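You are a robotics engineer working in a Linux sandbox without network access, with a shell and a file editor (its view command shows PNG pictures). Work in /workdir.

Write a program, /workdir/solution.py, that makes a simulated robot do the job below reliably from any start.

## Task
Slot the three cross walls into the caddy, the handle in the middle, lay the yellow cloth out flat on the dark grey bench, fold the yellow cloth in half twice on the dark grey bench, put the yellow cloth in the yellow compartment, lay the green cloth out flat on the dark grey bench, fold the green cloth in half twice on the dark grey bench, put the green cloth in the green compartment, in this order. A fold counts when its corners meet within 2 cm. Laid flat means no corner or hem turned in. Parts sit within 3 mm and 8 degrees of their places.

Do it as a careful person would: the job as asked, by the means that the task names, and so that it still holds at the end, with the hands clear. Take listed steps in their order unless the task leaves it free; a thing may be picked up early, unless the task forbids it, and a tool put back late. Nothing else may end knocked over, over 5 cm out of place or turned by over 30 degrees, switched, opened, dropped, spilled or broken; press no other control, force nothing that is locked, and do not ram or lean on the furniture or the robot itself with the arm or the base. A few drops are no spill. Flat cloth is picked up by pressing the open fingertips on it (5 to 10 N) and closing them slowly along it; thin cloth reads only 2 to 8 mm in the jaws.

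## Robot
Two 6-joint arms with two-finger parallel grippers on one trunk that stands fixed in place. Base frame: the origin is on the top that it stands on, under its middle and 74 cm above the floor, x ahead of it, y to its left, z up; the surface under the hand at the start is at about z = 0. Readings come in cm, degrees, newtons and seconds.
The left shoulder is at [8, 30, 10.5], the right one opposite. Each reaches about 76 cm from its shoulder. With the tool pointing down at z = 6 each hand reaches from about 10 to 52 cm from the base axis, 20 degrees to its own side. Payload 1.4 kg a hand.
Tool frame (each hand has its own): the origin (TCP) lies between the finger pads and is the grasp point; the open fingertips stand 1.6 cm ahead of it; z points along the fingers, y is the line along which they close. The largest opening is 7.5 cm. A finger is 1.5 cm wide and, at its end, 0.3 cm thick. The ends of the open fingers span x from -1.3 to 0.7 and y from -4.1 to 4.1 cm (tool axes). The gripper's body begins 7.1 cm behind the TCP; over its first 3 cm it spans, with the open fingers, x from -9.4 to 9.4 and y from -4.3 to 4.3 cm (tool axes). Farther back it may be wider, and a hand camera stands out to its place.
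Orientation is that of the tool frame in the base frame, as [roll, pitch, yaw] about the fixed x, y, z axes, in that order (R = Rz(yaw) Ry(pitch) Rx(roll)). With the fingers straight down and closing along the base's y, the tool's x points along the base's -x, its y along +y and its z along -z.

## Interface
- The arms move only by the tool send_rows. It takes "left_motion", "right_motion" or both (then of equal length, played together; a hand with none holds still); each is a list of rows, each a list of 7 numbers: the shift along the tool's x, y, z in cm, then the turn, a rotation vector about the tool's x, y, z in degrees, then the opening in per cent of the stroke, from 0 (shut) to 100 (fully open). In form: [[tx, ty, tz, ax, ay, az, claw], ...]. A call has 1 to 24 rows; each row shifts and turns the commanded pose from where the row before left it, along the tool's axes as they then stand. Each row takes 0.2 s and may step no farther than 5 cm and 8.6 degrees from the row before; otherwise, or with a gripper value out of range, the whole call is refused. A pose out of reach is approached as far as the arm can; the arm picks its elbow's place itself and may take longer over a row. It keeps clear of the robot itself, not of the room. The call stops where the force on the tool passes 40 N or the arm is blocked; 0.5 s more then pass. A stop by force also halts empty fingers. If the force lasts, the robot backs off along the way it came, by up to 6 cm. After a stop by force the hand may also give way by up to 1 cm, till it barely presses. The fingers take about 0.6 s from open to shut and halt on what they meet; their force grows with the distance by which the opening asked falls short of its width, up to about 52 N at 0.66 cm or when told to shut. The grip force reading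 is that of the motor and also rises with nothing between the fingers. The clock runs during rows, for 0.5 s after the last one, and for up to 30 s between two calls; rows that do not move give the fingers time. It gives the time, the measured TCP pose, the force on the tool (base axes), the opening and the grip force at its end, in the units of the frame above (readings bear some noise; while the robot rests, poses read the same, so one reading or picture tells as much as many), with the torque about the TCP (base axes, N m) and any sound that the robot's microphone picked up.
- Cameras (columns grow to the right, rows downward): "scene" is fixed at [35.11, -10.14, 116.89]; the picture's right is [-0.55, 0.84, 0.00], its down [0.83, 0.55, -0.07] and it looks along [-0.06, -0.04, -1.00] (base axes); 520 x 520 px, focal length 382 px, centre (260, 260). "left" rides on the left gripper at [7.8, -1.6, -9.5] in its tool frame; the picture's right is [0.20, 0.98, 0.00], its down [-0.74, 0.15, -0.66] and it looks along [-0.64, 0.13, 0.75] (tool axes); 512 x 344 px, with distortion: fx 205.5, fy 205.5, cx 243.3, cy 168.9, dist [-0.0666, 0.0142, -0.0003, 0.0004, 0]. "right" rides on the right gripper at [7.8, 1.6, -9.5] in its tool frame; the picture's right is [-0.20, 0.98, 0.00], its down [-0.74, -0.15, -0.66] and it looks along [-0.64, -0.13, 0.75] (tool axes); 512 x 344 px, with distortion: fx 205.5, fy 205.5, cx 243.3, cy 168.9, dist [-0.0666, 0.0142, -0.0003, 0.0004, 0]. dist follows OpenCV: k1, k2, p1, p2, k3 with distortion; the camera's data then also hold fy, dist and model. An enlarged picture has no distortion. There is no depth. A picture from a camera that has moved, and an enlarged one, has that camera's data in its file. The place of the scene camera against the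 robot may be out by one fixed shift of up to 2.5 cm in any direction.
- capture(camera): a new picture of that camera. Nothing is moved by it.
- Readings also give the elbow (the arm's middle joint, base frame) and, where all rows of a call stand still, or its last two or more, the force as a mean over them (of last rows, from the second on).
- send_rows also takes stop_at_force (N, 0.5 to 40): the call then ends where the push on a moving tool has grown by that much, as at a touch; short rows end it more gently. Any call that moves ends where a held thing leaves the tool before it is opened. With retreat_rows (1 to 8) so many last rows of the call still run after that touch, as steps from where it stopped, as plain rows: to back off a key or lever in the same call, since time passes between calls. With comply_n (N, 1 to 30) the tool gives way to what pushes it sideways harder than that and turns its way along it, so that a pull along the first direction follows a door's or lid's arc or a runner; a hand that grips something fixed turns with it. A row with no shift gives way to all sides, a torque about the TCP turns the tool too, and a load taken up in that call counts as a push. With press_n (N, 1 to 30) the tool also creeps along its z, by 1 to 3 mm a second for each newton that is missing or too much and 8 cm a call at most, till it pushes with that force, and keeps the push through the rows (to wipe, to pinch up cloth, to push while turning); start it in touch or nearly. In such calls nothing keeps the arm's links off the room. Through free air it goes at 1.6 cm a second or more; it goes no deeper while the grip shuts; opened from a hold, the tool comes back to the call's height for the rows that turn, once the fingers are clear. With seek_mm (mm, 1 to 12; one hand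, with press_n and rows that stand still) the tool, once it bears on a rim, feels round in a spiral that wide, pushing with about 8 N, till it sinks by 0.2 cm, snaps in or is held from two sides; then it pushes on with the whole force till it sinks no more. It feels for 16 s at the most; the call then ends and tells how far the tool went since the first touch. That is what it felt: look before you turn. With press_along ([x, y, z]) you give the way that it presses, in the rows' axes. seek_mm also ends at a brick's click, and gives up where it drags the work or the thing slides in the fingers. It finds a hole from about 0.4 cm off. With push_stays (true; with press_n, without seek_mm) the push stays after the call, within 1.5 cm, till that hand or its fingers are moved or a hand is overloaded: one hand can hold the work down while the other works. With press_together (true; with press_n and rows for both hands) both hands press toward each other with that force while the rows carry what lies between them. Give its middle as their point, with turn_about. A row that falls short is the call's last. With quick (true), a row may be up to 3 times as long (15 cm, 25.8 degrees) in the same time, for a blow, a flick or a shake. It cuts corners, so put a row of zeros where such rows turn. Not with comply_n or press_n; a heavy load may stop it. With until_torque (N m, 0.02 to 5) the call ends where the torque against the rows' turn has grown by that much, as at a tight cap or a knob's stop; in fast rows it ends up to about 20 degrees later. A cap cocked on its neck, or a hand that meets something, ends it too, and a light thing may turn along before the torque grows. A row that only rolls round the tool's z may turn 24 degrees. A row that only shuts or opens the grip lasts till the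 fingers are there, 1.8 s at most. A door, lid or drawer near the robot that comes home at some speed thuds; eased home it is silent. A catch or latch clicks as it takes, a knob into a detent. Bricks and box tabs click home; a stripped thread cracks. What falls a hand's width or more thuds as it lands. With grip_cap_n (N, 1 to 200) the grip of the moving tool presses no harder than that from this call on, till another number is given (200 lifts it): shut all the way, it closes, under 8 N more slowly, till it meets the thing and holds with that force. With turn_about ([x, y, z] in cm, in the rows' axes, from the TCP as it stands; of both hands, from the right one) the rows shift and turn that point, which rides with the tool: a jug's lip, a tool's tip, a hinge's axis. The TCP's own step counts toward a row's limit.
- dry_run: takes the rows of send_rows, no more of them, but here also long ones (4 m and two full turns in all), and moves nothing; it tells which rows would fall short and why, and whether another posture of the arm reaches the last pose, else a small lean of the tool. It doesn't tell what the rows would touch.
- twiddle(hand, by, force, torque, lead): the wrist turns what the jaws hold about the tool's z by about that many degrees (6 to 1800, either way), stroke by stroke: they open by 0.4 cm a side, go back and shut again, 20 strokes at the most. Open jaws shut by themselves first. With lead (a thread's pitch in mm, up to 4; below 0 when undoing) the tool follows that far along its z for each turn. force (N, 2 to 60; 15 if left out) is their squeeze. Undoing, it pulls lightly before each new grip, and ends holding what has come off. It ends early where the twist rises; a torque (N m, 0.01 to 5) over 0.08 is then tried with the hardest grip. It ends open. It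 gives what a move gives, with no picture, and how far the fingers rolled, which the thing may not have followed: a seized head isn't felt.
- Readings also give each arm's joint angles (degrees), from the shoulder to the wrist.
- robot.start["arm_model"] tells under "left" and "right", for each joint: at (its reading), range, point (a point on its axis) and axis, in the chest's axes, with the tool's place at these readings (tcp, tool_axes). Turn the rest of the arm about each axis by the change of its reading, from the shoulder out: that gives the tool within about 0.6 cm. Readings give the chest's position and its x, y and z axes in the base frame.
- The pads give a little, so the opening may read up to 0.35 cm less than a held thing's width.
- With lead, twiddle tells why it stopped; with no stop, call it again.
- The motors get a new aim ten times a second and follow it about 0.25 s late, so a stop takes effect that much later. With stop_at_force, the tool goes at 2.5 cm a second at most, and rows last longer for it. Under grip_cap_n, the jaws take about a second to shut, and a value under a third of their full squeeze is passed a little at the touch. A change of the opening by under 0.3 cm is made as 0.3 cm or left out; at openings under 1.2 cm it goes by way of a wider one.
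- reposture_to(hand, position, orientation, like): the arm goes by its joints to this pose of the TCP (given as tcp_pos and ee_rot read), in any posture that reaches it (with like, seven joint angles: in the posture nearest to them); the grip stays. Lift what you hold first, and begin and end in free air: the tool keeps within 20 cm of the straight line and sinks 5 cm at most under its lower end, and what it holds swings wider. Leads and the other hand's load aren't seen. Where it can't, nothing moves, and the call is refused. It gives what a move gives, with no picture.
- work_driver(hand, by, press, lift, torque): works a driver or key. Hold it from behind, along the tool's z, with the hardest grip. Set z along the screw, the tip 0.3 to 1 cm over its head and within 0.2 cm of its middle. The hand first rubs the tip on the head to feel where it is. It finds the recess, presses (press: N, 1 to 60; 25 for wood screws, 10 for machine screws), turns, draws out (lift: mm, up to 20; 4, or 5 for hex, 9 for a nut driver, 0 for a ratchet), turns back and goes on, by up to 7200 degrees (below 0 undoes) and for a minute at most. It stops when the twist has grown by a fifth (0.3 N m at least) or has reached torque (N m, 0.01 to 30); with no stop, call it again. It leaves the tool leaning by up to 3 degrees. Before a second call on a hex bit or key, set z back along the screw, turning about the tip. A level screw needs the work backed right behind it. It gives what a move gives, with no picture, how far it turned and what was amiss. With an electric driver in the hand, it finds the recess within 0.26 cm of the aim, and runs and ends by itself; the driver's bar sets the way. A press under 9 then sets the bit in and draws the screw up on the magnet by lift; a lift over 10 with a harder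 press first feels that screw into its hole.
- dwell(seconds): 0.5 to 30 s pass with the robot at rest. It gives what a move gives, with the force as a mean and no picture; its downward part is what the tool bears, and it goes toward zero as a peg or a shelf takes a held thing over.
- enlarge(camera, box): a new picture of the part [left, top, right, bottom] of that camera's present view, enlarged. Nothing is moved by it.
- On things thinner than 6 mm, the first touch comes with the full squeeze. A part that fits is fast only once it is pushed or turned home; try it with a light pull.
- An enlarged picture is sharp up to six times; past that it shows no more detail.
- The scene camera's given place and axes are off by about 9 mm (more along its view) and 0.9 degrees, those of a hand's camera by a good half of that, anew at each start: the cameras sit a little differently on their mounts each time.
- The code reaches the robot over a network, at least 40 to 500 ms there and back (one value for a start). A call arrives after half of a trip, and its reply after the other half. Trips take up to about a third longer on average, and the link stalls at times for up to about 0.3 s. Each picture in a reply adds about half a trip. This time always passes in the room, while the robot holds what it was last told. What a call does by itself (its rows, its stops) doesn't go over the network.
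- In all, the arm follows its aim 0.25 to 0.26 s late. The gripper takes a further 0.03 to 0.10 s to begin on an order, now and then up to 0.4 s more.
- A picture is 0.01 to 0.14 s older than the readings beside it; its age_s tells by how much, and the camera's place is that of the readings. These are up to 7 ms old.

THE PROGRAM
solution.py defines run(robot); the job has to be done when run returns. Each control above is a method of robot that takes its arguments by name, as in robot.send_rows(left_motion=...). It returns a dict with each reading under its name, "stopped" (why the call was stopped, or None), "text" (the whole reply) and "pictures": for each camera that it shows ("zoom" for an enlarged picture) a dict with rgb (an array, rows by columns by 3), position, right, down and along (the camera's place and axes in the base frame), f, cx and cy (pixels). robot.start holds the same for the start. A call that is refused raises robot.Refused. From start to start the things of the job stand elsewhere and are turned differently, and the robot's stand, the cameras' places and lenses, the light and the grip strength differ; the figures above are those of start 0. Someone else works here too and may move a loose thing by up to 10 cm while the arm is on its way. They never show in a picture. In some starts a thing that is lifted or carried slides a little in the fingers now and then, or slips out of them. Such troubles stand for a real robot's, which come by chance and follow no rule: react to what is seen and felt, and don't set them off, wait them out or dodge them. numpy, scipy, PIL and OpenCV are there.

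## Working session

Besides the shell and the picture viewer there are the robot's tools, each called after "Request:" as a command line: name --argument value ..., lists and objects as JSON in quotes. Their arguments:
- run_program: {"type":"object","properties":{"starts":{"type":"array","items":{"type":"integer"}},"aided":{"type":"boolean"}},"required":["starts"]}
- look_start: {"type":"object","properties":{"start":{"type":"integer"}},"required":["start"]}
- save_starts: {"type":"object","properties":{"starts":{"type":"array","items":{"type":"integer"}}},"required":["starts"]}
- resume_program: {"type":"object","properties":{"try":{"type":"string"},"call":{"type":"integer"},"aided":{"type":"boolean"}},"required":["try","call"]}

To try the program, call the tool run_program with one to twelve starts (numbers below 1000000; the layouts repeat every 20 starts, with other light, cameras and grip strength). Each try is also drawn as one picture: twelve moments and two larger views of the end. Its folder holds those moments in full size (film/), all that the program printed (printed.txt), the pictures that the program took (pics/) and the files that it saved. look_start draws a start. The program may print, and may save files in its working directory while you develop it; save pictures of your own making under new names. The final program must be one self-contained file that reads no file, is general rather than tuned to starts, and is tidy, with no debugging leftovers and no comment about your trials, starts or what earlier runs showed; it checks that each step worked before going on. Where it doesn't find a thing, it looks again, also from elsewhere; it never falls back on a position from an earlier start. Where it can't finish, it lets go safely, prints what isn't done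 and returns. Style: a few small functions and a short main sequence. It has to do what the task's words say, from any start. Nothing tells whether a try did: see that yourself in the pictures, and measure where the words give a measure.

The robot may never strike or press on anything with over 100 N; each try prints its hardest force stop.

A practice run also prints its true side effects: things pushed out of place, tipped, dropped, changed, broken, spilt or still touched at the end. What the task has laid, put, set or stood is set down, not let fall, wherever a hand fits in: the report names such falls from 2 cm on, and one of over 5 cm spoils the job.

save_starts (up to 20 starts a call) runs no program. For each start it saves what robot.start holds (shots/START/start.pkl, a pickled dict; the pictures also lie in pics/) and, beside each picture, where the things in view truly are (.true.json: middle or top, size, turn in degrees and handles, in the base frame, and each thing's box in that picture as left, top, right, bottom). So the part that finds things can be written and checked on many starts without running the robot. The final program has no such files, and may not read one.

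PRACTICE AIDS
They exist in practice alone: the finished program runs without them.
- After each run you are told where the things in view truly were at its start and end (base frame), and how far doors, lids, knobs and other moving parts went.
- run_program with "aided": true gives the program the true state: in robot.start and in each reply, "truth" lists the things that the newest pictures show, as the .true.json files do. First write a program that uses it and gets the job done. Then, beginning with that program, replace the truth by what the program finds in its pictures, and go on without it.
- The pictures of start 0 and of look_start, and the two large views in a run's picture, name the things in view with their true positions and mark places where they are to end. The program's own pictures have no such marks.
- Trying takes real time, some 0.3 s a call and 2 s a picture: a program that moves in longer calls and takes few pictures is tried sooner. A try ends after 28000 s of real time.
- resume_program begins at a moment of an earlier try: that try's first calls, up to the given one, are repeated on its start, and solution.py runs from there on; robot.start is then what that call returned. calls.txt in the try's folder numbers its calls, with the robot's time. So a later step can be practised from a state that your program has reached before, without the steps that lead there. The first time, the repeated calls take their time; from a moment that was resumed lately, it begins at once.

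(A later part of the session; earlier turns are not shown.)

```bash
cd /workdir && ls && wc -l src/*.py e34.py solution.py && cat e34.py
```

```text
__pycache__
an.py
an2.py
an3.py
an4.py
an5.py
an6.py
an7.py
an8.py
an9.py
calfit.pkl
dev.py
e1.py
e10.py
e11.py
e12.py
e13.py
e14.py
e15.py
e16.py
e17.py
e18.py
e19.py
e2.py
e20.py
e21.py
e22.py
e23.py
e24.py
e25.py
e26.py
e27.py
e28.py
e29.py
e3.py
e30.py
e31.py
e32.py
e33.py
e34.py
e4.py
e5.py
e6.py
e7.py
e8.py
e9.py
ed.py
geo.py
kin.py
last.sh
lg.sh
lib.py
lib0.py
mk.sh
mock.py
mockc.py
mockr.py
mont.py
old
pics
pics.py
runs
sh.sh
shots
solution.py
src
start0
t1.py
t10.py
t11.py
t12.py
t13.py
t14.py
t15.py
t16.py
t17.py
t18.py
t19.py
t2.py
t20.py
t21.py
t22.py
t23.py
t24.py
t25.py
t26.py
t27.py
t28.py
t29.py
t3.py
t4.py
t5.py
t6.py
t7.py
t8.py
t9.py
v
x_lib.py
x_ridge.py
    98 src/a_head.py
   216 src/b_arm.py
    99 src/c_view.py
   231 src/d_fit.py
    67 src/e_calibrate.py
   105 src/f_cell.py
   248 src/g_walls.py
   452 src/h_cloth.py
   110 src/z_dev.py
    28 e34.py
  1654 solution.py
  3308 total
def run(robot):
    cell=DEV['cell']=Cell(Spy(robot))
    rng=np.random.default_rng(int(robot.start['pictures']['scene']['rgb'].astype(int).sum()))
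    pick=lambda *v: v[rng.integers(len(v))]
    def stage(name,**par): DEV['stage']=name; PAR.clear(); PAR.update(par); note('PAR',name,par)
    try:
        survey(cell); cell.find_rest()
        for index in (0,1,-1): mark(cell,f'wall{index}'); slot_wall(cell,index)
        cell.home=cell.rest.pose; mark(cell,'rest')
        cell.persist(move_rest,A(-10,-40.7,0))
        redos=1
        for colour in ('yellow','green'):
            DEV['colour']=colour; mark(cell,colour)
            while True:
              try:
                stage('flat',lead=0,gap=.8); p=lay_flat(cell,colour); mark(cell,colour+'flat',p=p)
                stage('once',lead=0); p,ok=fold_once(cell,colour,p); mark(cell,colour+'once',p=p); note('OK once',ok)
                if not ok and redos: redos-=1; continue
                stage('twice',lead=pick(-.2,.15),depth=4.3,inset=pick(3.6,4.4),beyond=1.9,force=pick(8,13),gap=.7); p,ok=fold_twice(cell,colour,p); mark(cell,colour+'twice',p=p); note('OK twice',ok)
                if not ok and redos: redos-=1; continue
                stage('in',lead=pick(-.4,0),depth=6.4,force=pick(12,18),side=pick(0,1.5),gap=1.1); put_in(cell,colour,p); mark(cell,colour+'in')
              except Trouble as e:
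                note('TROUBLE',e,traceback.format_exc()); cell.let_go()
                if redos: redos-=1; continue
                if colour=='yellow': slide(cell,see_cloth(cell,colour,A(30,-22,0)),A(42,-62,0))
              break
        cell.persist(move_rest,at(cell.home[0]),[bearing(cell.home[1][:,0])]); cell.stand_aside()
    except Exception: note(traceback.format_exc())
```

```bash
cd /workdir && cat src/h_cloth.py
```

```text
# ---------------------------------------------------------------- seeing the cloths

SIDE, CELL = 28.2, .2
DIAGONALS = np.array([[1, 1, 0], [-1, 1, 0], [-1, -1, 0], [1, -1, 0.]])


class Patch(Placed):
    """A cloth's outline, with the rectangle round it, whose x lies within 45 degrees of `toward`."""

    def __init__(self, grid, mask, toward):
        points = self.points = grid[mask] * [1, 1, 0]
        self.area, self.depths = len(points) * CELL ** 2, CELL * ndimage.distance_transform_edt(mask)[mask]
        middle, _, angle = cv2.minAreaRect(np.float32(points[:, :2]))
        self.angle = toward + wrap(angle - toward, 90)
        self.origin, self.axes = at(middle), turn(self.angle * UP)
        local = (points - self.origin) @ self.axes
        self.size = np.ptp(local, axis=0)[:2] + CELL
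        reach = local @ DIAGONALS.T
        self.corners = np.array([points[r > r.max() - CELL].mean(0) for r in reach.T]) + CELL / 2 * DIAGONALS @ self.axes.T

    @property
    def sides(self):
        return np.linalg.norm(self.corners - np.roll(self.corners, 1, 0), axis=1)

    def filled(self, tip, radius):
        """The share of a disc round this point that the cloth covers: a quarter at a corner."""
        return (np.linalg.norm(self.points - tip, axis=1) < radius).sum() * CELL ** 2 / (np.pi * radius ** 2)

    def lies_flat(self, slack=1.):
        return self.area > (SIDE - .8 * slack) ** 2 and self.sides.min() > SIDE - slack

    def neighbours(self):
        """The two neighbouring tips that look most like corners of the cloth, the left one first as seen from its middle."""
        hull, found = cv2.approxPolyDP(cv2.convexHull(np.float32(self.points[:, :2])), .8, True)[:, 0], []
        for left, right in itertools.permutations(map(at, hull), 2):
            outward, span = unit(np.cross(left - right, UP)), dist(left, right)
            beyond = ((self.points - left) @ outward > 0).mean()
            blunt = sum(max(self.filled(tip, 5) - .26, 0) for tip in (left, right))
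            found.append((blunt + beyond - .2 * outward[0] * self.area / SIDE ** 2 - min(span, SIDE) / 200
                          + max(13 - span, span - 30, 0), len(found), left, right))
        return min(found)[2:]


def cloth_patch(cell, view, colour, toward, least=40):
    """The largest patch of this colour on the bench, or None."""
    grid = ground_grid((-25, -102), (62, 2), CELL, .15)
    mask = view.sample(grid, tints(view)[colour]) > .5
    for body in (cell.caddy, cell.rest):
        mask &= ~within((grid - body.origin) @ body.axes, *(body.high.max(0)[:2] + 1.2)).astype(bool)
    labels, _ = ndimage.label(ndimage.binary_opening(mask, iterations=2))
    sizes = np.bincount(labels.ravel(), minlength=2)[1:]
    if sizes.max() * CELL ** 2 < least:
        return None
    return Patch(grid, ndimage.binary_fill_holes(labels == 1 + sizes.argmax()), toward)


def see_cloth(cell, colour, expected, toward=0.):
    """The cloth from above, with the arms out of the way of the place where it is expected."""
    for _ in range(4):
        aside = expected[1] < -42
        cell.stand_aside(*((35, -5, 36) if aside else ()))
        view = cell.overhead(None if aside else expected + 24 * DIAGONALS)
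        patch = cloth_patch(cell, view, colour, toward) or cloth_patch(cell, cell.overhead(), colour, toward)
        if patch is None:
            expected = at([30, -85 - expected[1]])
        elif (patch.origin[1] < -42) == aside and (aside or dist(patch.origin, expected) < 9):
            note(f'  see {colour} at {patch.origin[:2]} {patch.angle:.1f} size {patch.size} area {patch.area:.0f} sides {patch.sides} fill {A(*[patch.filled(c, 2.5) for c in patch.corners])} {true_cloth(cell, colour, patch)}')  # dev
            keep_patch(view, patch)  # dev
            return patch
        else:
            expected = patch.origin
    raise Trouble(f'the {colour} cloth was not found')


def sight_hem(cell, view, colour, corner, outward, inward, inset, doubt=2.5):
    """The point of the hem at `inset` from this corner, as a hand's picture shows it; as expected where it is hidden."""
    expected = corner + inset * inward
    grid = ground_grid(np.minimum(corner, expected) - doubt - 1, np.maximum(corner, expected) + doubt + 1, .1, .2)
    labels, _ = ndimage.label(ndimage.binary_opening(view.sample(grid, tints(view)[colour]) > .5))
    points = grid[labels == 1 + np.argmax(np.bincount(labels.ravel(), minlength=2)[1:])] * [1, 1, 0]
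    if len(points) < 100:
        raise Lost(f'the {colour} cloth is not where it was')
    reach = points @ unit(outward - inward)
    tip = points[reach > reach.max() - .15].mean(0)
    band = points[abs((points - tip) @ inward - inset) < .5]
    found = tip + inset * inward + max((band - tip) @ outward, default=9) * outward
    ring = np.array([p + .5 * heading(a) for p in (tip, found) for a in range(0, 360, 45)])
    hidden = any((body.cast(view.origin, ring - view.origin)[0] < 1).any() for body in (cell.caddy, *cell.screens()))
    im = view.rgb.copy(); [cv2.circle(im, tuple(int(x) for x in view.pixels(p + .2 * UP)), 3, (255, 0, 255), 1) for p in (tip, found)]; keep_image(im, 's')  # dev
    note(f'   hem {(found - expected)[:2]} hidden {hidden} held {view.holds(view.pixels(ring)).all()}')  # dev
    if hidden or not view.holds(view.pixels(ring)).all():
        return expected
    return found if dist(tip, corner) < doubt and dist(found, expected) < doubt + inset else expected


# ---------------------------------------------------------------- handling the cloths

PRESS, HELD = 8., .1


def bear(arms, force):
    """Let the hands, which touch the bench, bear straight down with this force."""
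    rows = {arm: [] for arm in arms}
    for arm in arms:
        for arm.push in np.linspace(arm.push, force, 5)[1:]:
            rows[arm] += arm.rows([(*arm.aim, arm.opening)])
    send(rows)


def press(spots, force=PRESS):
    """Bring open fingertips down on the bench at a pose for each arm, till both fingers of each hand bear."""
    drive({arm: [raised(pose, 1.5)] for arm, pose in spots.items()}, step=2)
    settle(*spots, within=.15, tries=2)
    drive({arm: [pose] for arm, pose in spots.items()}, step=.5)
    for arm in spots: log(arm, 'touch')  # dev
    bear(spots, force)
    rolls, last = dict.fromkeys(spots, 1.2), dict.fromkeys(spots, 0.)
    for _ in range(6):
        plans = {}
        for arm in spots:
            (tip, axes), axis = arm.aim, unit(np.cross(UP, arm.aim[1][:, 1]))
            moment, lack = arm.read('moment') @ axis, force - arm.read('wrist_force')[2]
            log(arm, f'level {moment:.2f} push {arm.push:.1f}')  # dev
            roll = np.sign(moment) * (abs(moment) > .016 * arm.opening and rolls[arm] > .4)
            rolls[arm] /= 2 if roll * last[arm] < 0 else 1
            if roll or lack > 2.5:
                arm.push = min(arm.push + np.clip(lack / 3, 0, 1.5), force + 5)
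                plans[arm], last[arm] = [(tip - .03 * UP, turn(roll * rolls[arm] * axis) @ axes)], roll or last[arm]
        if not plans:
            break
        drive(plans)


def pinch(spots, way, opening, force=PRESS, least=HELD):
    """Gather cloth between pressed fingertips. Along `way` one finger sweeps while the other pins; with none, both sweep.
    Cloth that reads thinner than `least` lacks a layer, and is spread out again."""
    press(spots, force)
    aims = {arm: arm.aim for arm in spots}

    def sweep(width, speed=.35):
        for _ in range(3):
            try:
                return drive({arm: [(tip + (PAR['lead'] + (opening - max(width, 1)) / 2) * way, axes, width)]
                              for arm, (tip, axes) in aims.items()}, step=.5, grip=speed)
            except Slipped:
                for arm in spots:
                    arm.opening = min(arm.opening, arm.width)
                bear(spots, force)

    sweep(opening)  # dev
    sweep(1.3)
    sweep(0, STROKE)
    sweep(0)
    for arm in spots: log(arm, 'pinched')  # dev
    held = {arm: (at(arm.pose[0], tip[2]), axes) for arm, (tip, axes) in spots.items()}
    bear(spots, 0)
    if min(arm.width for arm in spots) < least:
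        tr('missed', spots)  # dev
        bear(spots, PRESS / 2)
        sweep(opening, .7)
        bear(spots, 0)
        raise Lost('the fingers did not get all the layers')
    return held


def take_hems(cell, colour, corners, way, inset, depth, **how):
    """Pinch up `depth` of the hem from which `way` leads into the cloth. Each arm has a corner and tool axes that face in from it."""
    inward, opening = {arm: unit(np.cross(axes[:, 1], UP)) for arm, (_, axes) in corners.items()}, min(depth + PAR['gap'], STROKE)

    def over(arm, along, height):
        corner, axes = corners[arm]
        return arm.reaching(corner + along * inward[arm] + height * UP, arm.attitude(corner, axes))

    drive({arm: arm.route(*over(arm, inset - 5, 8), 10, opening) for arm in corners})
    drive({arm: [over(arm, inset - 1.3, 5.5)] for arm in corners})
    hems = {arm: sight_hem(cell, look(arm), colour, corner, -way, inward[arm], inset) for arm, (corner, _) in corners.items()}
    tr('before')  # dev
    held = pinch({arm: (hems[arm] + (depth - opening / 2) * way + (.05 + .6 * axes[:, 2] @ inward[arm]) * UP, axes)
                  for arm, (_, axes) in corners.items()}, way, opening, **how)
    tr('pinched', corners)  # dev
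    return held


def haul(plans, **how):
    """Move hands that hold cloth; layers that settle in the fingers stop the robot, which then goes on."""
    for _ in range(4):
        try:
            drive(plans, **how)
            plans = dict.fromkeys(plans, [])
        except Slipped:
            arm, stops = next(iter(plans.items()))
            nearest = int(np.argmin([np.linalg.norm(stop[0] - arm.aim[0]) for stop in stops]))
            plans = {arm: stops[nearest:] for arm, stops in plans.items()}
        if min(arm.width for arm in plans) < HELD:
            break
        if not any(plans.values()):
            return
    raise Slipped('the cloth is not in the fingers')


def along(spots, way, *steps):
    """Stops for each arm from its pose: so far along `way`, so high, and with the fingertips trailing by so many degrees."""
    return {arm: [(tip + ahead * way + height * UP, turn(tilt * np.cross(UP, way)) @ axes, *opening)
                  for ahead, height, tilt, *opening in steps] for arm, (tip, axes) in spots.items()}


def iron(hems, way):
    """Sweep a finger of each hand out to a pose on the hem, low enough to unroll it, and press it flat."""
    drive(along(hems, way, (-1.5, 1.5, -5), (.2, 1.5, -5)), step=.7)
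    drive(along(hems, way, (.8, .6, -5), (.8, .3, -5)), step=.3)
    bear(hems, PRESS)
    send({arm: [arm.row(inverse(arm.base, *arm.command))] * 5 for arm in hems})
    bear(hems, 0)
    drive(along(hems, way, (.8, 4.5, -5)), step=1.5)


def lay_hems(hems, way, depth, tilt=18):
    """Lower the held hems, so that each comes to lie at its pose, let them go and smooth them out."""
    haul(along(hems, way, (-depth - 2, 2.5, tilt), (-depth, 1.5, tilt)), step=1.)
    tr('down', hems)  # dev
    drive(along(hems, way, (1 - depth, 1.8, tilt, 3)), grip=.8)
    iron(hems, way)
    tr('ironed')  # dev


def trail(patch, grip, path):
    """How far a cloth turns that is drawn along `path` by the point `grip`, given from its middle."""
    turned = 0.
    for step in np.diff(path, axis=0):
        turned += np.degrees(np.cross(turn(turned * UP) @ grip, step)[2] / (patch.size @ patch.size / 14 + grip @ grip))
    return turned


def drag(arm, path, by=0.):
    """Draw cloth along the path under shut fingertips, which turn by this angle on the way."""
    yaw = bearing(path.mean(0) - arm.base)
    poses = [arm.reaching(p, arm.attitude(p, tool(yaw + turned))) for p, turned in zip(path, np.linspace(-by / 2, by / 2, len(path)))]
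    arm.move(*arm.route(*raised(poses[0], 2), 9, 0))
    arm.move(poses[0], step=.8)
    bear([arm], 4)
    arm.move(*poses[1:], step=1.8)
    bear([arm], 0)
    arm.move((at(arm.pose[0], 6),), step=2)


def slide(cell, patch, goal):
    """Draw the cloth to the goal, by the point that turns it square on the way."""
    way, found = unit(goal - patch.origin), []
    inner = patch.points[patch.depths > min(3, .7 * patch.depths.max())]
    for grip, quarter in itertools.product(np.unique(inner.round(), axis=0) - patch.origin, (-90, 0, 90)):
        by = quarter - wrap(patch.angle, 90)
        path = np.linspace(patch.origin + grip, goal + turn(by * UP) @ grip, 10)
        if abs(by) < 60 and all(19 < dist(p, cell.right.base) < 58 for p in path):
            found.append((abs(trail(patch, grip, path) - by) + abs(by) / 5 - grip @ way + 20 * max(3 - grip @ way, 0), len(found), path, by))
    if not found:
        raise Trouble('the cloth is out of reach')
    note(f' slide {patch.origin} -> {goal} by {min(found)[3]:.0f} cost {min(found)[0]:.0f} path {min(found)[2][[0, -1], :2].ravel()}')  # dev
    drag(cell.right, *min(found)[2:])


def tug(cell, patch):
    """Draw the slack out of the cloth's shortest side, by its corner that is farther from the arm."""
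    side = patch.sides.argmin()
    other, tip = sorted(patch.corners[[side - 1, side]], key=lambda corner: dist(corner, cell.right.base))
    outward = unit(tip - patch.origin)
    note(f' tug {tip}')  # dev
    drag(cell.right, tip - 4 * outward + np.outer([0, 1.6], unit(tip - other) + outward))


def swivel(cell, patch, goal, by):
    """Turn a cloth by this angle and bring it to the goal, under two pressed fingertips."""
    arm, yaw = cell.right, patch.angle + 90 * (patch.size[0] > 1.4 * patch.size[1])
    yaw += 180 * round((bearing(patch.origin - arm.base) - by / 2 - yaw) / 180)
    arm.move(*arm.route(patch.origin + 3 * UP, tool(yaw), 9, STROKE))
    press({arm: (patch.origin + .1 * UP, tool(yaw))})
    (start, axes), more = arm.aim, by * 1.04
    arm.move((at([(start[0] + goal[0]) / 2, min(start[1], goal[1])], start[2]), turn(.8 * more * UP) @ axes),
             (at(goal, start[2]), turn(more * UP) @ axes), step=1.2, spin=3)
    log(arm, f'swivelled {by:.0f}')  # dev
    bear([arm], 0)
    arm.move((goal + 6 * UP,), step=2)


def bring(cell, colour, patch, goal, angle):
    """Bring a folded cloth to the goal, with its outline's x at this angle; gives its outline there."""
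    for _ in range(3):
        if dist(patch.origin, goal) < 2 and abs(patch.angle - angle) < 8:
            break
        swivel(cell, patch, goal, angle - patch.angle)
        patch = see_cloth(cell, colour, goal, angle)
    return patch


# ---------------------------------------------------------------- laying flat, folding and putting away


def spread(cell, colour, patch):
    """Take the cloth by two neighbouring corners, draw it taut, lift it till it hangs and lay it down trailing."""
    arms, (left, right) = cell.arms, patch.neighbours()
    angle, place = bearing(np.cross(left - right, UP)), at([cell.right.base[0] + 37, cell.caddy.origin[1] - 29])
    note(f' spread {left} {right} angle {angle:.0f}'); DEV['F'] = (place, 0); keep_patch(DEV['view'], patch, [left, right])  # dev
    if abs(angle) > 15 or dist((left + right) / 2, place) > 5:
        by = np.clip(-angle, -100, 100)
        return swivel(cell, patch, place - turn(-angle * UP) @ ((left + right) / 2 - patch.origin), by)

    def line(x, span, lean):
        return {arm: (place + [x, arm.side * span / 2, 0], tool(-90 * arm.side, lean + 5 * arm.side)) for arm in arms}

    corners = {arm: (corner, tool(angle - 90 * arm.side, 30 + 5 * arm.side)) for arm, corner in zip(arms, (left, right))}
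    held = take_hems(cell, colour, corners, -heading(angle), 2.2, 3.4 if patch.area > .55 * SIDE ** 2 else 5.2)
    haul(along(held, -X, (0, 4, 0)), step=1.4)
    for span in np.arange(min(dist(*[tip for tip, _ in held.values()]), SIDE - 4) - 1, SIDE - 1, 1.5):
        haul(along(line(-2, span, 30), -X, (0, 8, 0)), step=1.4)
        taut = dist(*[arm.pose[0] for arm in arms])
        note(f'   span {span:.1f} taut {taut:.1f} w {[a.width for a in arms]}')  # dev
        if taut < span - 1:
            break
    haul(along(line(0, taut - .6, 30), -X, (-5, 20, 10), (-9, 30, 18)), step=2)
    tr('hung', arms); keep_image(cell.overhead().rgb, 'h')  # dev
    haul(along(line(3, taut - .6, 25), -X, (-3, 25.5, 18), (2, 23, 18), (13, 12, 15)), step=1.5)
    lay_hems(line(-23.5, taut, 10), -X, 3.3, 12)
    drive(along(line(-23.5, taut + 6, 10), -X, (-10, 11, 0)), step=2.5)


def lay_flat(cell, colour):
    """Bring the cloth, flat and square, to where both hands reach it."""
    goal, expected = at([cell.right.base[0] + 26.5, cell.caddy.origin[1] - 16.5 - SIDE / 2]), at([25, -62])
    tugs = 0
    for _ in range(14):
        patch = see_cloth(cell, colour, expected)
        expected = goal if patch.origin[0] > goal[0] - 6 or patch.origin[1] > -36 else at([goal[0], patch.origin[1] + 4])
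        try:
            if dist(patch.origin, goal) > (6 if patch.lies_flat(2) else 11):
                slide(cell, patch, expected)
            elif patch.lies_flat(3) and not patch.lies_flat() and tugs < 2:
                tugs += 1
                tug(cell, patch)
            elif not patch.lies_flat(1.5):
                tugs = 0
                spread(cell, colour, patch)
            elif dist(patch.origin, goal) > 2 or abs(patch.angle) > 7:
                swivel(cell, patch, goal, -patch.angle)
            else:
                return patch
        except (Lost, Stopped) as trouble:
            note('RETRY lay_flat', repr(trouble))  # dev
            cell.let_go()
    raise Trouble(f'the {colour} cloth could not be laid flat')


def fold_once(cell, colour, patch):
    """Pinch up the cloth's middle line at both ends, lift it till the halves hang together, and lay them down."""
    arms, way, opening = cell.arms, -patch.axes[:, 0], 4.6
    inward = {arm: -arm.side * patch.axes[:, 1] for arm in arms}
    sides = dict(zip(arms, (patch.corners[[0, 1]], patch.corners[[3, 2]])))
    spots = {arm: (sides[arm].mean(0), tool(patch.angle - 90, lean)) for arm, lean in zip(arms, (20, 5))}
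    drive({arm: arm.route(*raised(spot, 9), 10, opening) for arm, spot in spots.items()})
    for arm, bias in zip(arms, (.25, .75)):
        view = look(arm)
        ends = [sight_hem(cell, view, colour, corner, end * way, inward[arm], .3) for corner, end in zip(sides[arm], (-1, 1))]
        spots[arm] = np.mean(ends, 0) + 1.7 * inward[arm] - bias * way + .1 * UP, spots[arm][1]
    DEV['F'] = (patch.origin, patch.angle); tr('before')  # dev
    held = {arm: (tip - .3 * inward[arm], axes) for arm, (tip, axes) in pinch(spots, 0 * way, opening).items()}
    tr('pinched', arms)  # dev
    hang = (SIDE - opening) / 2
    haul(along(held, way, (0, 4, 0), (0, 8, 4), (-3, hang + 1.5, 10), (-4, hang + 3, 12)), step=1.4)
    tr('hung', arms[:1])  # dev
    haul(along(held, way, (-2, hang + .8, 12), (2.5, hang - .8, 16), (6.5, hang - 3, 20), (11.5, 3, 20), (13.5, .8, 20)), step=1.2)
    drive(along(held, way, (14.3, 1.2, 20, 3)), grip=.8)
    drive(along({arm: (tip - inward[arm], axes) for arm, (tip, axes) in held.items()}, way, (14, 7, 10), (6, 10, 5)), step=2)
    strip = see_cloth(cell, colour, patch.origin + 7 * way)
    tr('done')  # dev
    return strip, strip.area > .485 * patch.area and abs(strip.size - [14.5, 28.7]).max() < 1


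def fold_twice(cell, colour, patch):
    """Turn the strip, take its far end by the two corners, carry it over and lay it on the near end."""
    arm, depth, inset = cell.right, PAR['depth'], PAR['inset']
    place = at([arm.base[0] + 26.5, cell.caddy.origin[1] - 21.5])
    for attempt in itertools.count():
        patch = bring(cell, colour, patch, place, -90)
        way, inward, axes = -patch.axes[:, 1], -patch.axes[:, 0], tool(patch.angle + 180, 5)
        DEV['F'] = (patch.origin, patch.angle + 90)  # dev
        try:
            start, _ = take_hems(cell, colour, {arm: (patch.corners[0], axes)}, way, inset, depth, force=PAR['force'], least=.28)[arm]
            break
        except Lost:
            note('RETRY twice')  # dev
            if attempt == 3:
                raise
            patch = see_cloth(cell, colour, place, -90)
    hem = patch.corners[3] + inset * inward
    run = dist(start, hem) - depth - .6
    rise = [(run * (1 - np.cos(np.pi * part)) / 2, .42 * run * np.sin(np.pi * part), 18 * part) for part in (.14, .28, .4, .5)]
    haul(along({arm: (start, axes)}, way, *rise), step=1.4)
    for doubt, steps in ((6, ((-depth - 6.5, 6.5, 18), (-depth - 4, 4, 18))), (2.5, ())):
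        with contextlib.suppress(Lost):
            hem = sight_hem(cell, look(arm), colour, hem - inset * inward, way, inward, inset, doubt)
        if steps:
            haul(along({arm: (hem, axes)}, way, *steps), step=1.2)
    lay_hems({arm: (hem, axes)}, way, depth + .1 - PAR['beyond'])
    if inset > 3:
        corner = {arm: (hem + (1.3 - inset) * inward, axes)}
        drive(along(corner, way, (-7, 4.5, 0), (-7, 1.5, 0)), step=1.5)
        iron(corner, way)
    arm.move((hem - 10 * way - 3 * inward + 11 * UP,), step=2.5)
    packet = see_cloth(cell, colour, patch.origin + 7 * way)
    tr('done')  # dev
    return packet, is_packet(packet)


def is_packet(patch):
    return 188 < patch.area < 215 and patch.size.max() < 15.8


def draw_in(cell, colour, patch, middle, yaw):
    """Take the folded cloth by its fold, and draw it over the side of the caddy into the compartment round `middle`."""
    arm, way, depth, side = cell.right, heading(yaw + 90), PAR['depth'], PAR['side']
    DEV['F'] = (patch.origin, patch.angle)  # dev
    held = take_hems(cell, colour, {arm: (patch.corners[0], tool(patch.angle - 90))}, -patch.axes[:, 0],
                     patch.sides[0] / 2 - side, depth, force=PAR['force'], least=PAR['least'])
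    end, middle = 8 - depth, middle - side * heading(yaw)
    path = along({arm: (middle, tool(yaw))}, way, (-14, 9, 10), (end - 7.5, 9, 10), (end - 3.5, 6, 5), (end, 2.3, 0))
    haul({arm: [raised(held[arm], 2), *path[arm]]}, step=1.2, spin=4)
    DEV['F'] = (middle, yaw + 90); tr('laid', [arm])  # dev
    drive(along({arm: (middle, tool(yaw))}, way, (end + .3, 3, 0, 2.4)), grip=.8)
    arm.move(raised(arm.aim, 9), step=1.5)


def put_in(cell, colour, patch):
    """Turn the cloth's fold toward its compartment and put it in, till none of it is left on the bench."""
    for attempt in range(4):
        PAR['least'] = .7 if attempt < 2 else HELD  # dev
        cell.find_caddy()
        middle, yaw = cell.caddy.point((1 if colour == 'yellow' else -1) * PITCH / 2, 0, 0), wrap(bearing(cell.caddy.axes[:, 0]), 180)
        place = np.maximum(middle - 22.5 * heading(yaw + 90), [cell.right.base[0] + 12.5, -99, 0])
        patch = bring(cell, colour, patch, place, yaw + 90)
        try:
            draw_in(cell, colour, patch, middle, yaw)
        except (Lost, Stopped) as trouble:
            note('RETRY put_in', repr(trouble))  # dev
            cell.let_go()
        cell.stand_aside()
        keep_image(cell.overhead(cell.caddy.corners()).rgb, 'e'); tr('done')  # dev
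        patch = cloth_patch(cell, cell.overhead(place + 26 * DIAGONALS), colour, yaw + 90, 8)
        if patch is None:
            return
        if not is_packet(patch):
            break
    raise Trouble(f'the {colour} cloth did not go into its compartment')
```

```bash
cd /workdir && cat src/a_head.py src/b_arm.py src/c_view.py
```

```text
"""Slot the cross walls into the caddy, then fold both cloths twice and put each in its compartment.

Lengths are in cm and angles in degrees, in the robot's base frame.
"""
import contextlib
import copy
import itertools

import cv2
import numpy as np
from scipy import ndimage, optimize
from scipy.spatial.transform import Rotation

X, Y, UP = np.eye(3)


class Trouble(Exception):
    """A step that cannot be done or did not work."""


class Stopped(Trouble):
    """A move that the robot cut short."""


class Lost(Trouble):
    """A thing that is not where it was thought to be."""


class Slipped(Stopped):
    """A held thing left the fingers."""


def unit(v):
    return np.asarray(v, float) / max(np.linalg.norm(v), 1e-9)


def heading(deg):
    return np.array([np.cos(np.radians(deg)), np.sin(np.radians(deg)), 0.])


def bearing(v):
    return np.degrees(np.arctan2(v[1], v[0]))


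def wrap(deg, period=360):
    return (deg + period / 2) % period - period / 2


def at(p, z=0.):
    return np.array([p[0], p[1], z], float)


def dist(p, q):
    return float(np.hypot(p[0] - q[0], p[1] - q[1]))


def turn(vector):
    return Rotation.from_rotvec(vector, degrees=True).as_matrix()


def turn_of(matrix):
    return Rotation.from_matrix(matrix).as_rotvec(degrees=True)


def tool(yaw, lean=0.):
    """Tool axes with the fingers leaning by `lean` toward `yaw`, the camera behind them."""
    c, s = np.cos(np.radians(lean)), np.sin(np.radians(lean))
    ahead = heading(yaw)
    return np.column_stack([-c * ahead - s * UP, np.cross(UP, ahead), s * ahead - c * UP])


ORIGIN = np.zeros(3), np.eye(3)


def carried(pose, start, end):
    """Where a pose (point, axes) gets to when it rides along from pose `start` to pose `end`."""
    twist = end[1] @ start[1].T
    return end[0] + twist @ (pose[0] - start[0]), twist @ pose[1]


def raised(pose, by):
    return pose[0] + by * UP, pose[1]


class Placed:
    """Something with an `origin` and `axes`."""

    @property
    def pose(self):
        return self.origin, self.axes

    def placed(self, origin, axes):
        other = copy.copy(self)
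        other.origin, other.axes = np.array(origin, float), axes
        return other

    def carried(self, start, end):
        return self.placed(*carried(self.pose, start, end))


# ---------------------------------------------------------------- arms

LINKS = np.array([26.4, 25.22, 7.4])
SHOULDER, HAND, HAND_OFFSET, TIP, STROKE, ELBOW_BEND = 2., 16.63, 4.4, 1.6, 7.5, 13.77
JOINT_LOW = np.array([-145, -88, ELBOW_BEND, -88, -88, -118])
JOINT_HIGH = np.array([145, 118, 175, 88, 88, 118])
GIVE = np.array([.41, .41, .41, 3.3, 3.3, 3.3])  # degrees that a joint yields to 1 N cm per degree
SAG = np.array([[0, 0, 0], [.13, .08, .03], [0, .06, .02], [0, 0, .25], [0, 0, 0], [0, 0, 0]])


def link_angles(q):
    return np.radians([q[1], q[1] + q[2] - ELBOW_BEND, q[1] + q[2] + q[3]])


def forward(base, q):
    """The fingertip point and tool axes at these joint angles."""
    angles = link_angles(q)
    wrist = base + (SHOULDER + LINKS @ np.sin(angles)) * heading(q[0]) + LINKS @ np.cos(angles) * UP
    axes = turn(q[0] * UP) @ Rotation.from_euler('YXZ', [q[1] + q[2] + q[3], -q[4], q[5]], degrees=True).as_matrix()
    return wrist + axes @ [HAND_OFFSET, 0, HAND + TIP], axes


def inverse(base, tip, axes):
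    """The joint angles for a pose; a point too far away gives a straight elbow."""
    upper, fore, link = LINKS
    z, wrist = axes[:, 2], tip - axes @ [HAND_OFFSET, 0, HAND + TIP] - base
    out = unit(at(wrist))
    pitch = np.arctan2(z @ out, z[2]) % (2 * np.pi)
    a, b = wrist @ out - SHOULDER - link * np.sin(pitch), wrist[2] - link * np.cos(pitch)
    elbow = np.arccos(np.clip((a * a + b * b - upper ** 2 - fore ** 2) / (2 * upper * fore), -1, 1))
    shoulder = np.arctan2(a, b) - np.arctan2(fore * np.sin(elbow), upper + fore * np.cos(elbow))
    x = np.cos(pitch) * out - np.sin(pitch) * UP
    q = np.degrees([np.arctan2(out[1], out[0]), shoulder, elbow, pitch - shoulder - elbow,
                    np.arcsin(z[1] * out[0] - z[0] * out[1]), np.arctan2(-axes[:, 1] @ x, axes[:, 0] @ x)])
    return q + [0, 0, ELBOW_BEND, -ELBOW_BEND, 0, 0]


def trailing(q, side):
    """How far each joint stays behind its command: by its load, and by its friction in the way it turns."""
    reach = LINKS @ np.sin(link_angles(q))
    return (np.array([.12 * side, -.13 - .006 * reach, -.04, 0, .007 * q[4], .14 * side]),
            np.array([.33, .1 + .029 * reach, .92, .95, .95, .82]))


class Arm:
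    """One arm. A pose is (fingertip point, tool axes) as it truly is, once `error` has been measured."""

    def __init__(self, robot, name):
        self.robot, self.name, self.reply = robot, name, robot.start
        self.side = 1 if name == 'left' else -1
        self.base = np.array([6., 30. * self.side, 10.5])
        self.error = np.zeros(15)  # joint offsets, shift of the base, shift and turn of the camera
        self.opening, self.push = self.width, 0.  # push: the force with which it is to bear down
        self.eye = View(robot.start['pictures'][name]).carried(self.reading, ORIGIN)
        self.anchor()

    def read(self, what):
        return np.array(self.reply[f'{self.name}_{what}'])

    @property
    def width(self):
        return float(self.read('gripper_width'))

    @property
    def reading(self):
        axes = Rotation.from_euler('xyz', self.read('ee_rot'), degrees=True).as_matrix()
        return self.read('tcp_pos') + TIP * axes[:, 2], axes

    @property
    def pose(self):
        return self.true(self.reading)

    def true(self, reading):
        q = inverse(self.base, *reading)
        return forward(self.base + self.error[6:9], q + self.error[:6] + SAG @ np.sin(link_angles(q)))

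    def joints(self, tip, axes):
        """What the joints read at a true pose."""
        q = inverse(self.base + self.error[6:9], tip, axes)
        return q - self.error[:6] - SAG @ np.sin(link_angles(q))

    def margin(self, tip, axes):
        """Degrees left to the nearest joint limit."""
        q = self.joints(tip, axes)
        return min((q - JOINT_LOW).min(), (JOINT_HIGH - q).min(), q[2] - ELBOW_BEND - 10)

    def anchor(self):
        """Make the commanded pose a known one: the present pose."""
        tip, axes = self.command = self.reading
        self.aim, self.lead, self.push = self.pose, np.zeros(6), 0.
        try:
            self.reply = self.robot.reposture_to(
                hand=self.name, position=(tip - TIP * axes[:, 2]).tolist(),
                orientation=Rotation.from_matrix(axes).as_euler('xyz', degrees=True).tolist())
        except self.robot.Refused:
            pass

    def attitude(self, tip, axes):
        """The tool's lean outward, lean sideways and roll, as seen from the arm's base."""
        local = turn([0, -180, 0]) @ turn(-bearing(tip - self.base) * UP) @ axes
        return Rotation.from_matrix(local).as_euler('YXZ', degrees=True) * [-1, 1, 1]

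    def reaching(self, tip, attitude):
        """The pose with this attitude, leant farther out and rolled back where the joints need it."""
        out, side, roll = attitude
        while out < 80:
            axes = turn(bearing(tip - self.base) * UP) @ Rotation.from_euler(
                'YXZ', [180 - out, side, roll], degrees=True).as_matrix()
            q = self.joints(tip, axes)
            if abs(q[5]) > JOINT_HIGH[5] - 2 and abs(roll) > 1:
                roll -= np.sign(roll)
            elif q[3] > JOINT_HIGH[3] - 2 or q[2] < ELBOW_BEND + 12:
                out += .5
            elif self.margin(tip, axes) > 1.9:
                return tip, axes
            else:
                break
        raise Trouble(f'the {self.name} hand cannot reach {tip.round(1)}')

    def between(self, start, end, count):
        """Poses and openings along the straight line between two stops."""
        a, b = self.attitude(*start[:2]), self.attitude(*end[:2])
        return [(*self.reaching(start[0] + t * (end[0] - start[0]), a + t * (b - a)), start[2] + t * (end[2] - start[2]))
                for t in np.arange(1, count + 1) / count]

    def row(self, q):
        """The row that takes the commanded pose to these joint readings."""
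        (p, a), (r, b) = self.command, forward(self.base, np.clip(q, JOINT_LOW + .5, JOINT_HIGH - .5))
        self.command = r, b
        shift = a.T @ (r - TIP * b[:, 2] - p + TIP * a[:, 2])
        return [*shift.round(5).tolist(), *turn_of(a.T @ b).round(5).tolist(), float(np.clip(100 * self.opening / STROKE, 0, 100))]

    def rows(self, poses):
        """Rows through the poses; each joint is led by its dead band in the way it turns."""
        rows, last = [], self.joints(*self.aim)
        for tip, axes, self.opening in poses:
            q = self.joints(tip, axes)
            load, band = trailing(q, self.side)
            self.lead = self.lead + np.clip(np.clip(self.lead + 8 * (q - last), -band, band) - self.lead, -1, 1)
            rise = np.array([forward(self.base, q + step)[0][2] - forward(self.base, q - step)[0][2] for step in np.eye(6) / 2])
            rows.append(self.row(q + load + self.lead - self.push * GIVE * rise))
            last, self.aim = q, (tip, axes)
        return rows

    def move(self, *stops, **how):
        drive({self: stops}, **how)

    def route(self, tip, axes, height, opening=None):
        """Stops that lead up to `height`, round the arm's base and down to the pose."""
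        start = self.aim[0]
        ends = np.array([[dist(p, self.base), bearing(p - self.base), *self.attitude(p, a)]
                         for p, a in (self.aim, (tip, axes))])
        stops = [(at(start, max(start[2], height)),)]
        for t in np.linspace(0, 1, max(4, int(np.ptp(ends[:, 1]) / 20)))[1:]:
            radius, angle, *attitude = ends[0] + t * (ends[1] - ends[0])
            z = max(height, start[2] + t * (tip[2] - start[2]))
            stops.append((*self.reaching(at(self.base + radius * heading(angle), z), attitude), opening))
        return stops + [(tip, axes)]


def send(rows, **options):
    """Play rows for one arm or both; a stop leaves the commanded pose unknown, so it is set anew."""
    arms = list(rows)
    for i in range(0, len(rows[arms[0]]), 24):
        reply = arms[0].robot.send_rows(**{a.name + '_motion': rows[a][i:i + 24] for a in arms}, **options)
        for arm in arms:
            arm.reply = reply
        if reply['stopped'] or 'out of reach' in reply['text']:
            arrived = not reply['stopped'] and all(len(rows[a]) <= i + 24 and np.linalg.norm(a.pose[0] - a.aim[0]) < 1.5 for a in arms)
            for arm in arms:
                arm.opening = rows[arm][-1 if arrived else i][6] * STROKE / 100
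                arm.anchor()
            if arrived:
                return
            why = str(reply['stopped'] or 'a pose was out of reach')
            raise (Slipped if 'left the tool' in why else Stopped)(why)


def drive(plans, step=3.4, spin=6., grip=2.5, **options):
    """Move arms together through stops (tip, axes, opening); None keeps what was before."""
    paths = {arm: [(*arm.aim, arm.opening)] for arm in plans}
    for stops in itertools.zip_longest(*plans.values(), fillvalue=()):
        ends = {arm: tuple(old if new is None else new for old, new in zip(paths[arm][-1], (*stop, None, None, None)))
                for arm, stop in zip(plans, stops)}
        count = 1
        while True:
            legs = {arm: arm.between(paths[arm][-1], ends[arm], count) for arm in plans}
            need = max(max(np.linalg.norm(b[0] - a[0]) / step, np.linalg.norm(turn_of(a[1].T @ b[1])) / spin,
                           abs(b[2] - a[2]) / grip)
                       for arm in plans for a, b in zip(paths[arm][-1:] + legs[arm], legs[arm]))
            if need <= 1.001 or count > 150:
                break
            count = int(np.ceil(count * need - .001))
        for arm in plans:
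            paths[arm] += legs[arm]
    send({arm: arm.rows(paths[arm][1:]) for arm in plans}, **options)


def settle(*arms, within=.15, tries=3):
    """Work the arms, in free air, up to the poses they were aimed at."""
    for _ in range(tries):
        rows = {}
        for arm in arms:
            off, twist = arm.aim[0] - arm.pose[0], turn_of(arm.aim[1] @ arm.pose[1].T)
            if np.linalg.norm(off) < within and np.linalg.norm(twist) < 4 * within:
                continue
            goal, now, start = arm.joints(*arm.aim), arm.joints(*arm.pose), inverse(arm.base, *arm.command)
            load, band = trailing(goal, arm.side)
            lag, way = start - now - load, np.sign(goal - now)
            arm.lead = np.where(abs(goal - now) > .12, way * np.clip(way * lag, band, 2.2 * band), .5 * lag)
            rows[arm] = [arm.row(start + t * (goal + load + arm.lead - start)) for t in (.5, 1, 1)]
        if not rows:
            return
        send(rows)


# ---------------------------------------------------------------- cameras


class View(Placed):
    """A picture and its camera."""

    def __init__(self, picture):
        self.rgb = np.ascontiguousarray(picture['rgb'], np.uint8)
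        self.origin = np.array(picture['position'], float)
        self.axes = Rotation.from_matrix(np.column_stack([picture[k] for k in ('right', 'down', 'along')])).as_matrix()
        self.focal = np.array([picture['f'], picture.get('fy', picture['f'])], float)
        self.centre = np.array([picture['cx'], picture['cy']], float) - .5
        self.lens = np.array(picture.get('dist', np.zeros(5)), float)
        self.size = np.array(self.rgb.shape[1::-1])

    def bend(self, q):
        """Lens distortion of normalised picture points."""
        k1, k2, p1, p2, k3 = self.lens
        x, y = q[..., 0], q[..., 1]
        r = np.minimum(x * x + y * y, 4)
        return np.stack([x * k + 2 * p1 * x * y + p2 * (r + 2 * x * x), y * k + p1 * (r + 2 * y * y) + 2 * p2 * x * y], -1)

    def pixels(self, points):
        local = (np.asarray(points) - self.origin) @ self.axes
        return self.centre + self.focal * self.bend(local[..., :2] / np.maximum(local[..., 2:], 1e-3))

    def rays(self, pixels):
        goal = q = (np.asarray(pixels) - self.centre) / self.focal
        for _ in range(12):
            q = q + goal - self.bend(q)
        return np.concatenate([q, np.ones_like(q[..., :1])], -1) @ self.axes.T

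    def ground(self, pixels, z=0.):
        rays = self.rays(pixels)
        return self.origin + rays * (z - self.origin[2]) / rays[..., 2:]

    def holds(self, pixels, border=1):
        return ((pixels >= border) & (pixels <= self.size - 1 - border)).all(-1)

    def sample(self, points, image=None):
        """The colours (or the values of `image`) seen at a two-dimensional array of points."""
        pixels = np.clip(self.pixels(points), -9, 9999).astype(np.float32)
        return cv2.remap(self.rgb if image is None else image, pixels[..., 0], pixels[..., 1], cv2.INTER_LINEAR)


def true_eye(arm):
    """The hand's camera as it truly sits on the tool."""
    return arm.eye.carried(ORIGIN, (arm.error[9:12], turn(arm.error[12:])))


def reading_of(arm, view):
    """What the arm read when its camera took this picture."""
    return carried(ORIGIN, arm.eye.pose, view.pose)


def mounted(arm, view):
    """A hand camera's picture, with the camera where it truly was."""
    return view.placed(*true_eye(arm).carried(ORIGIN, arm.true(reading_of(arm, view))).pose)


def capture(robot, camera):
    return View(robot.capture(camera=camera)['pictures'][camera])


def enlarge(robot, camera, view, points):
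    """A new picture of the part of `view` that holds the points."""
    pixels = view.pixels(points).reshape(-1, 2)
    half = np.clip((np.ptp(pixels, axis=0) / view.size).max() / 2, 1 / 12, 1 / 2) * view.size
    middle = np.clip((pixels.min(0) + pixels.max(0)) / 2, half, view.size - half)
    box = [int(round(v)) for v in (*(middle - half), *(middle + half))]
    return View(robot.enlarge(camera=camera, box=box)['pictures']['zoom'])


def look(arm, points=None):
    """A new picture from the hand, enlarged round the points."""
    if points is None:
        return mounted(arm, capture(arm.robot, arm.name))
    eye = true_eye(arm).carried(ORIGIN, arm.pose)
    return enlarge(arm.robot, arm.name, eye, points).carried(arm.eye.carried(ORIGIN, arm.reading).pose, eye.pose)


def viewpoint(arm, points, merit, leans=(10, 25, 40), clear=0.):
    """A pose on the arm's own side from which its camera shows the points, along a line of sight of high `merit`."""
    middle, found = points.mean(0), []
    for radius, angle, height in itertools.product(range(20, 51, 5), range(-110, 111, 10), (11, 18)):
        tip = at(arm.base + radius * heading(angle), height)
        if tip[1] * arm.side < 11 or dist(tip, (0, 0)) < 22 or min(dist(tip, p) for p in points) < clear:
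            continue
        for lean, skew in itertools.product(leans, (-50, -25, 0, 25, 50)):
            pose = tip, tool(bearing(middle - tip) + skew, lean)
            view = arm.eye.carried(ORIGIN, pose)
            pixels, way = view.pixels(points), middle - view.origin
            shown = view.holds(pixels, 10) & (pixels[:, 1] < np.clip(abs(pixels[:, 0] - view.centre[0]) + 90, 125, 230))
            if dist(view.origin, arm.base) > 13:
                found.append((shown.mean() + merit(unit(way)) - np.linalg.norm(way) / 100, len(found), pose))
    return next(pose for _, _, pose in sorted(found, reverse=True) if arm.margin(*pose) > 6)
```

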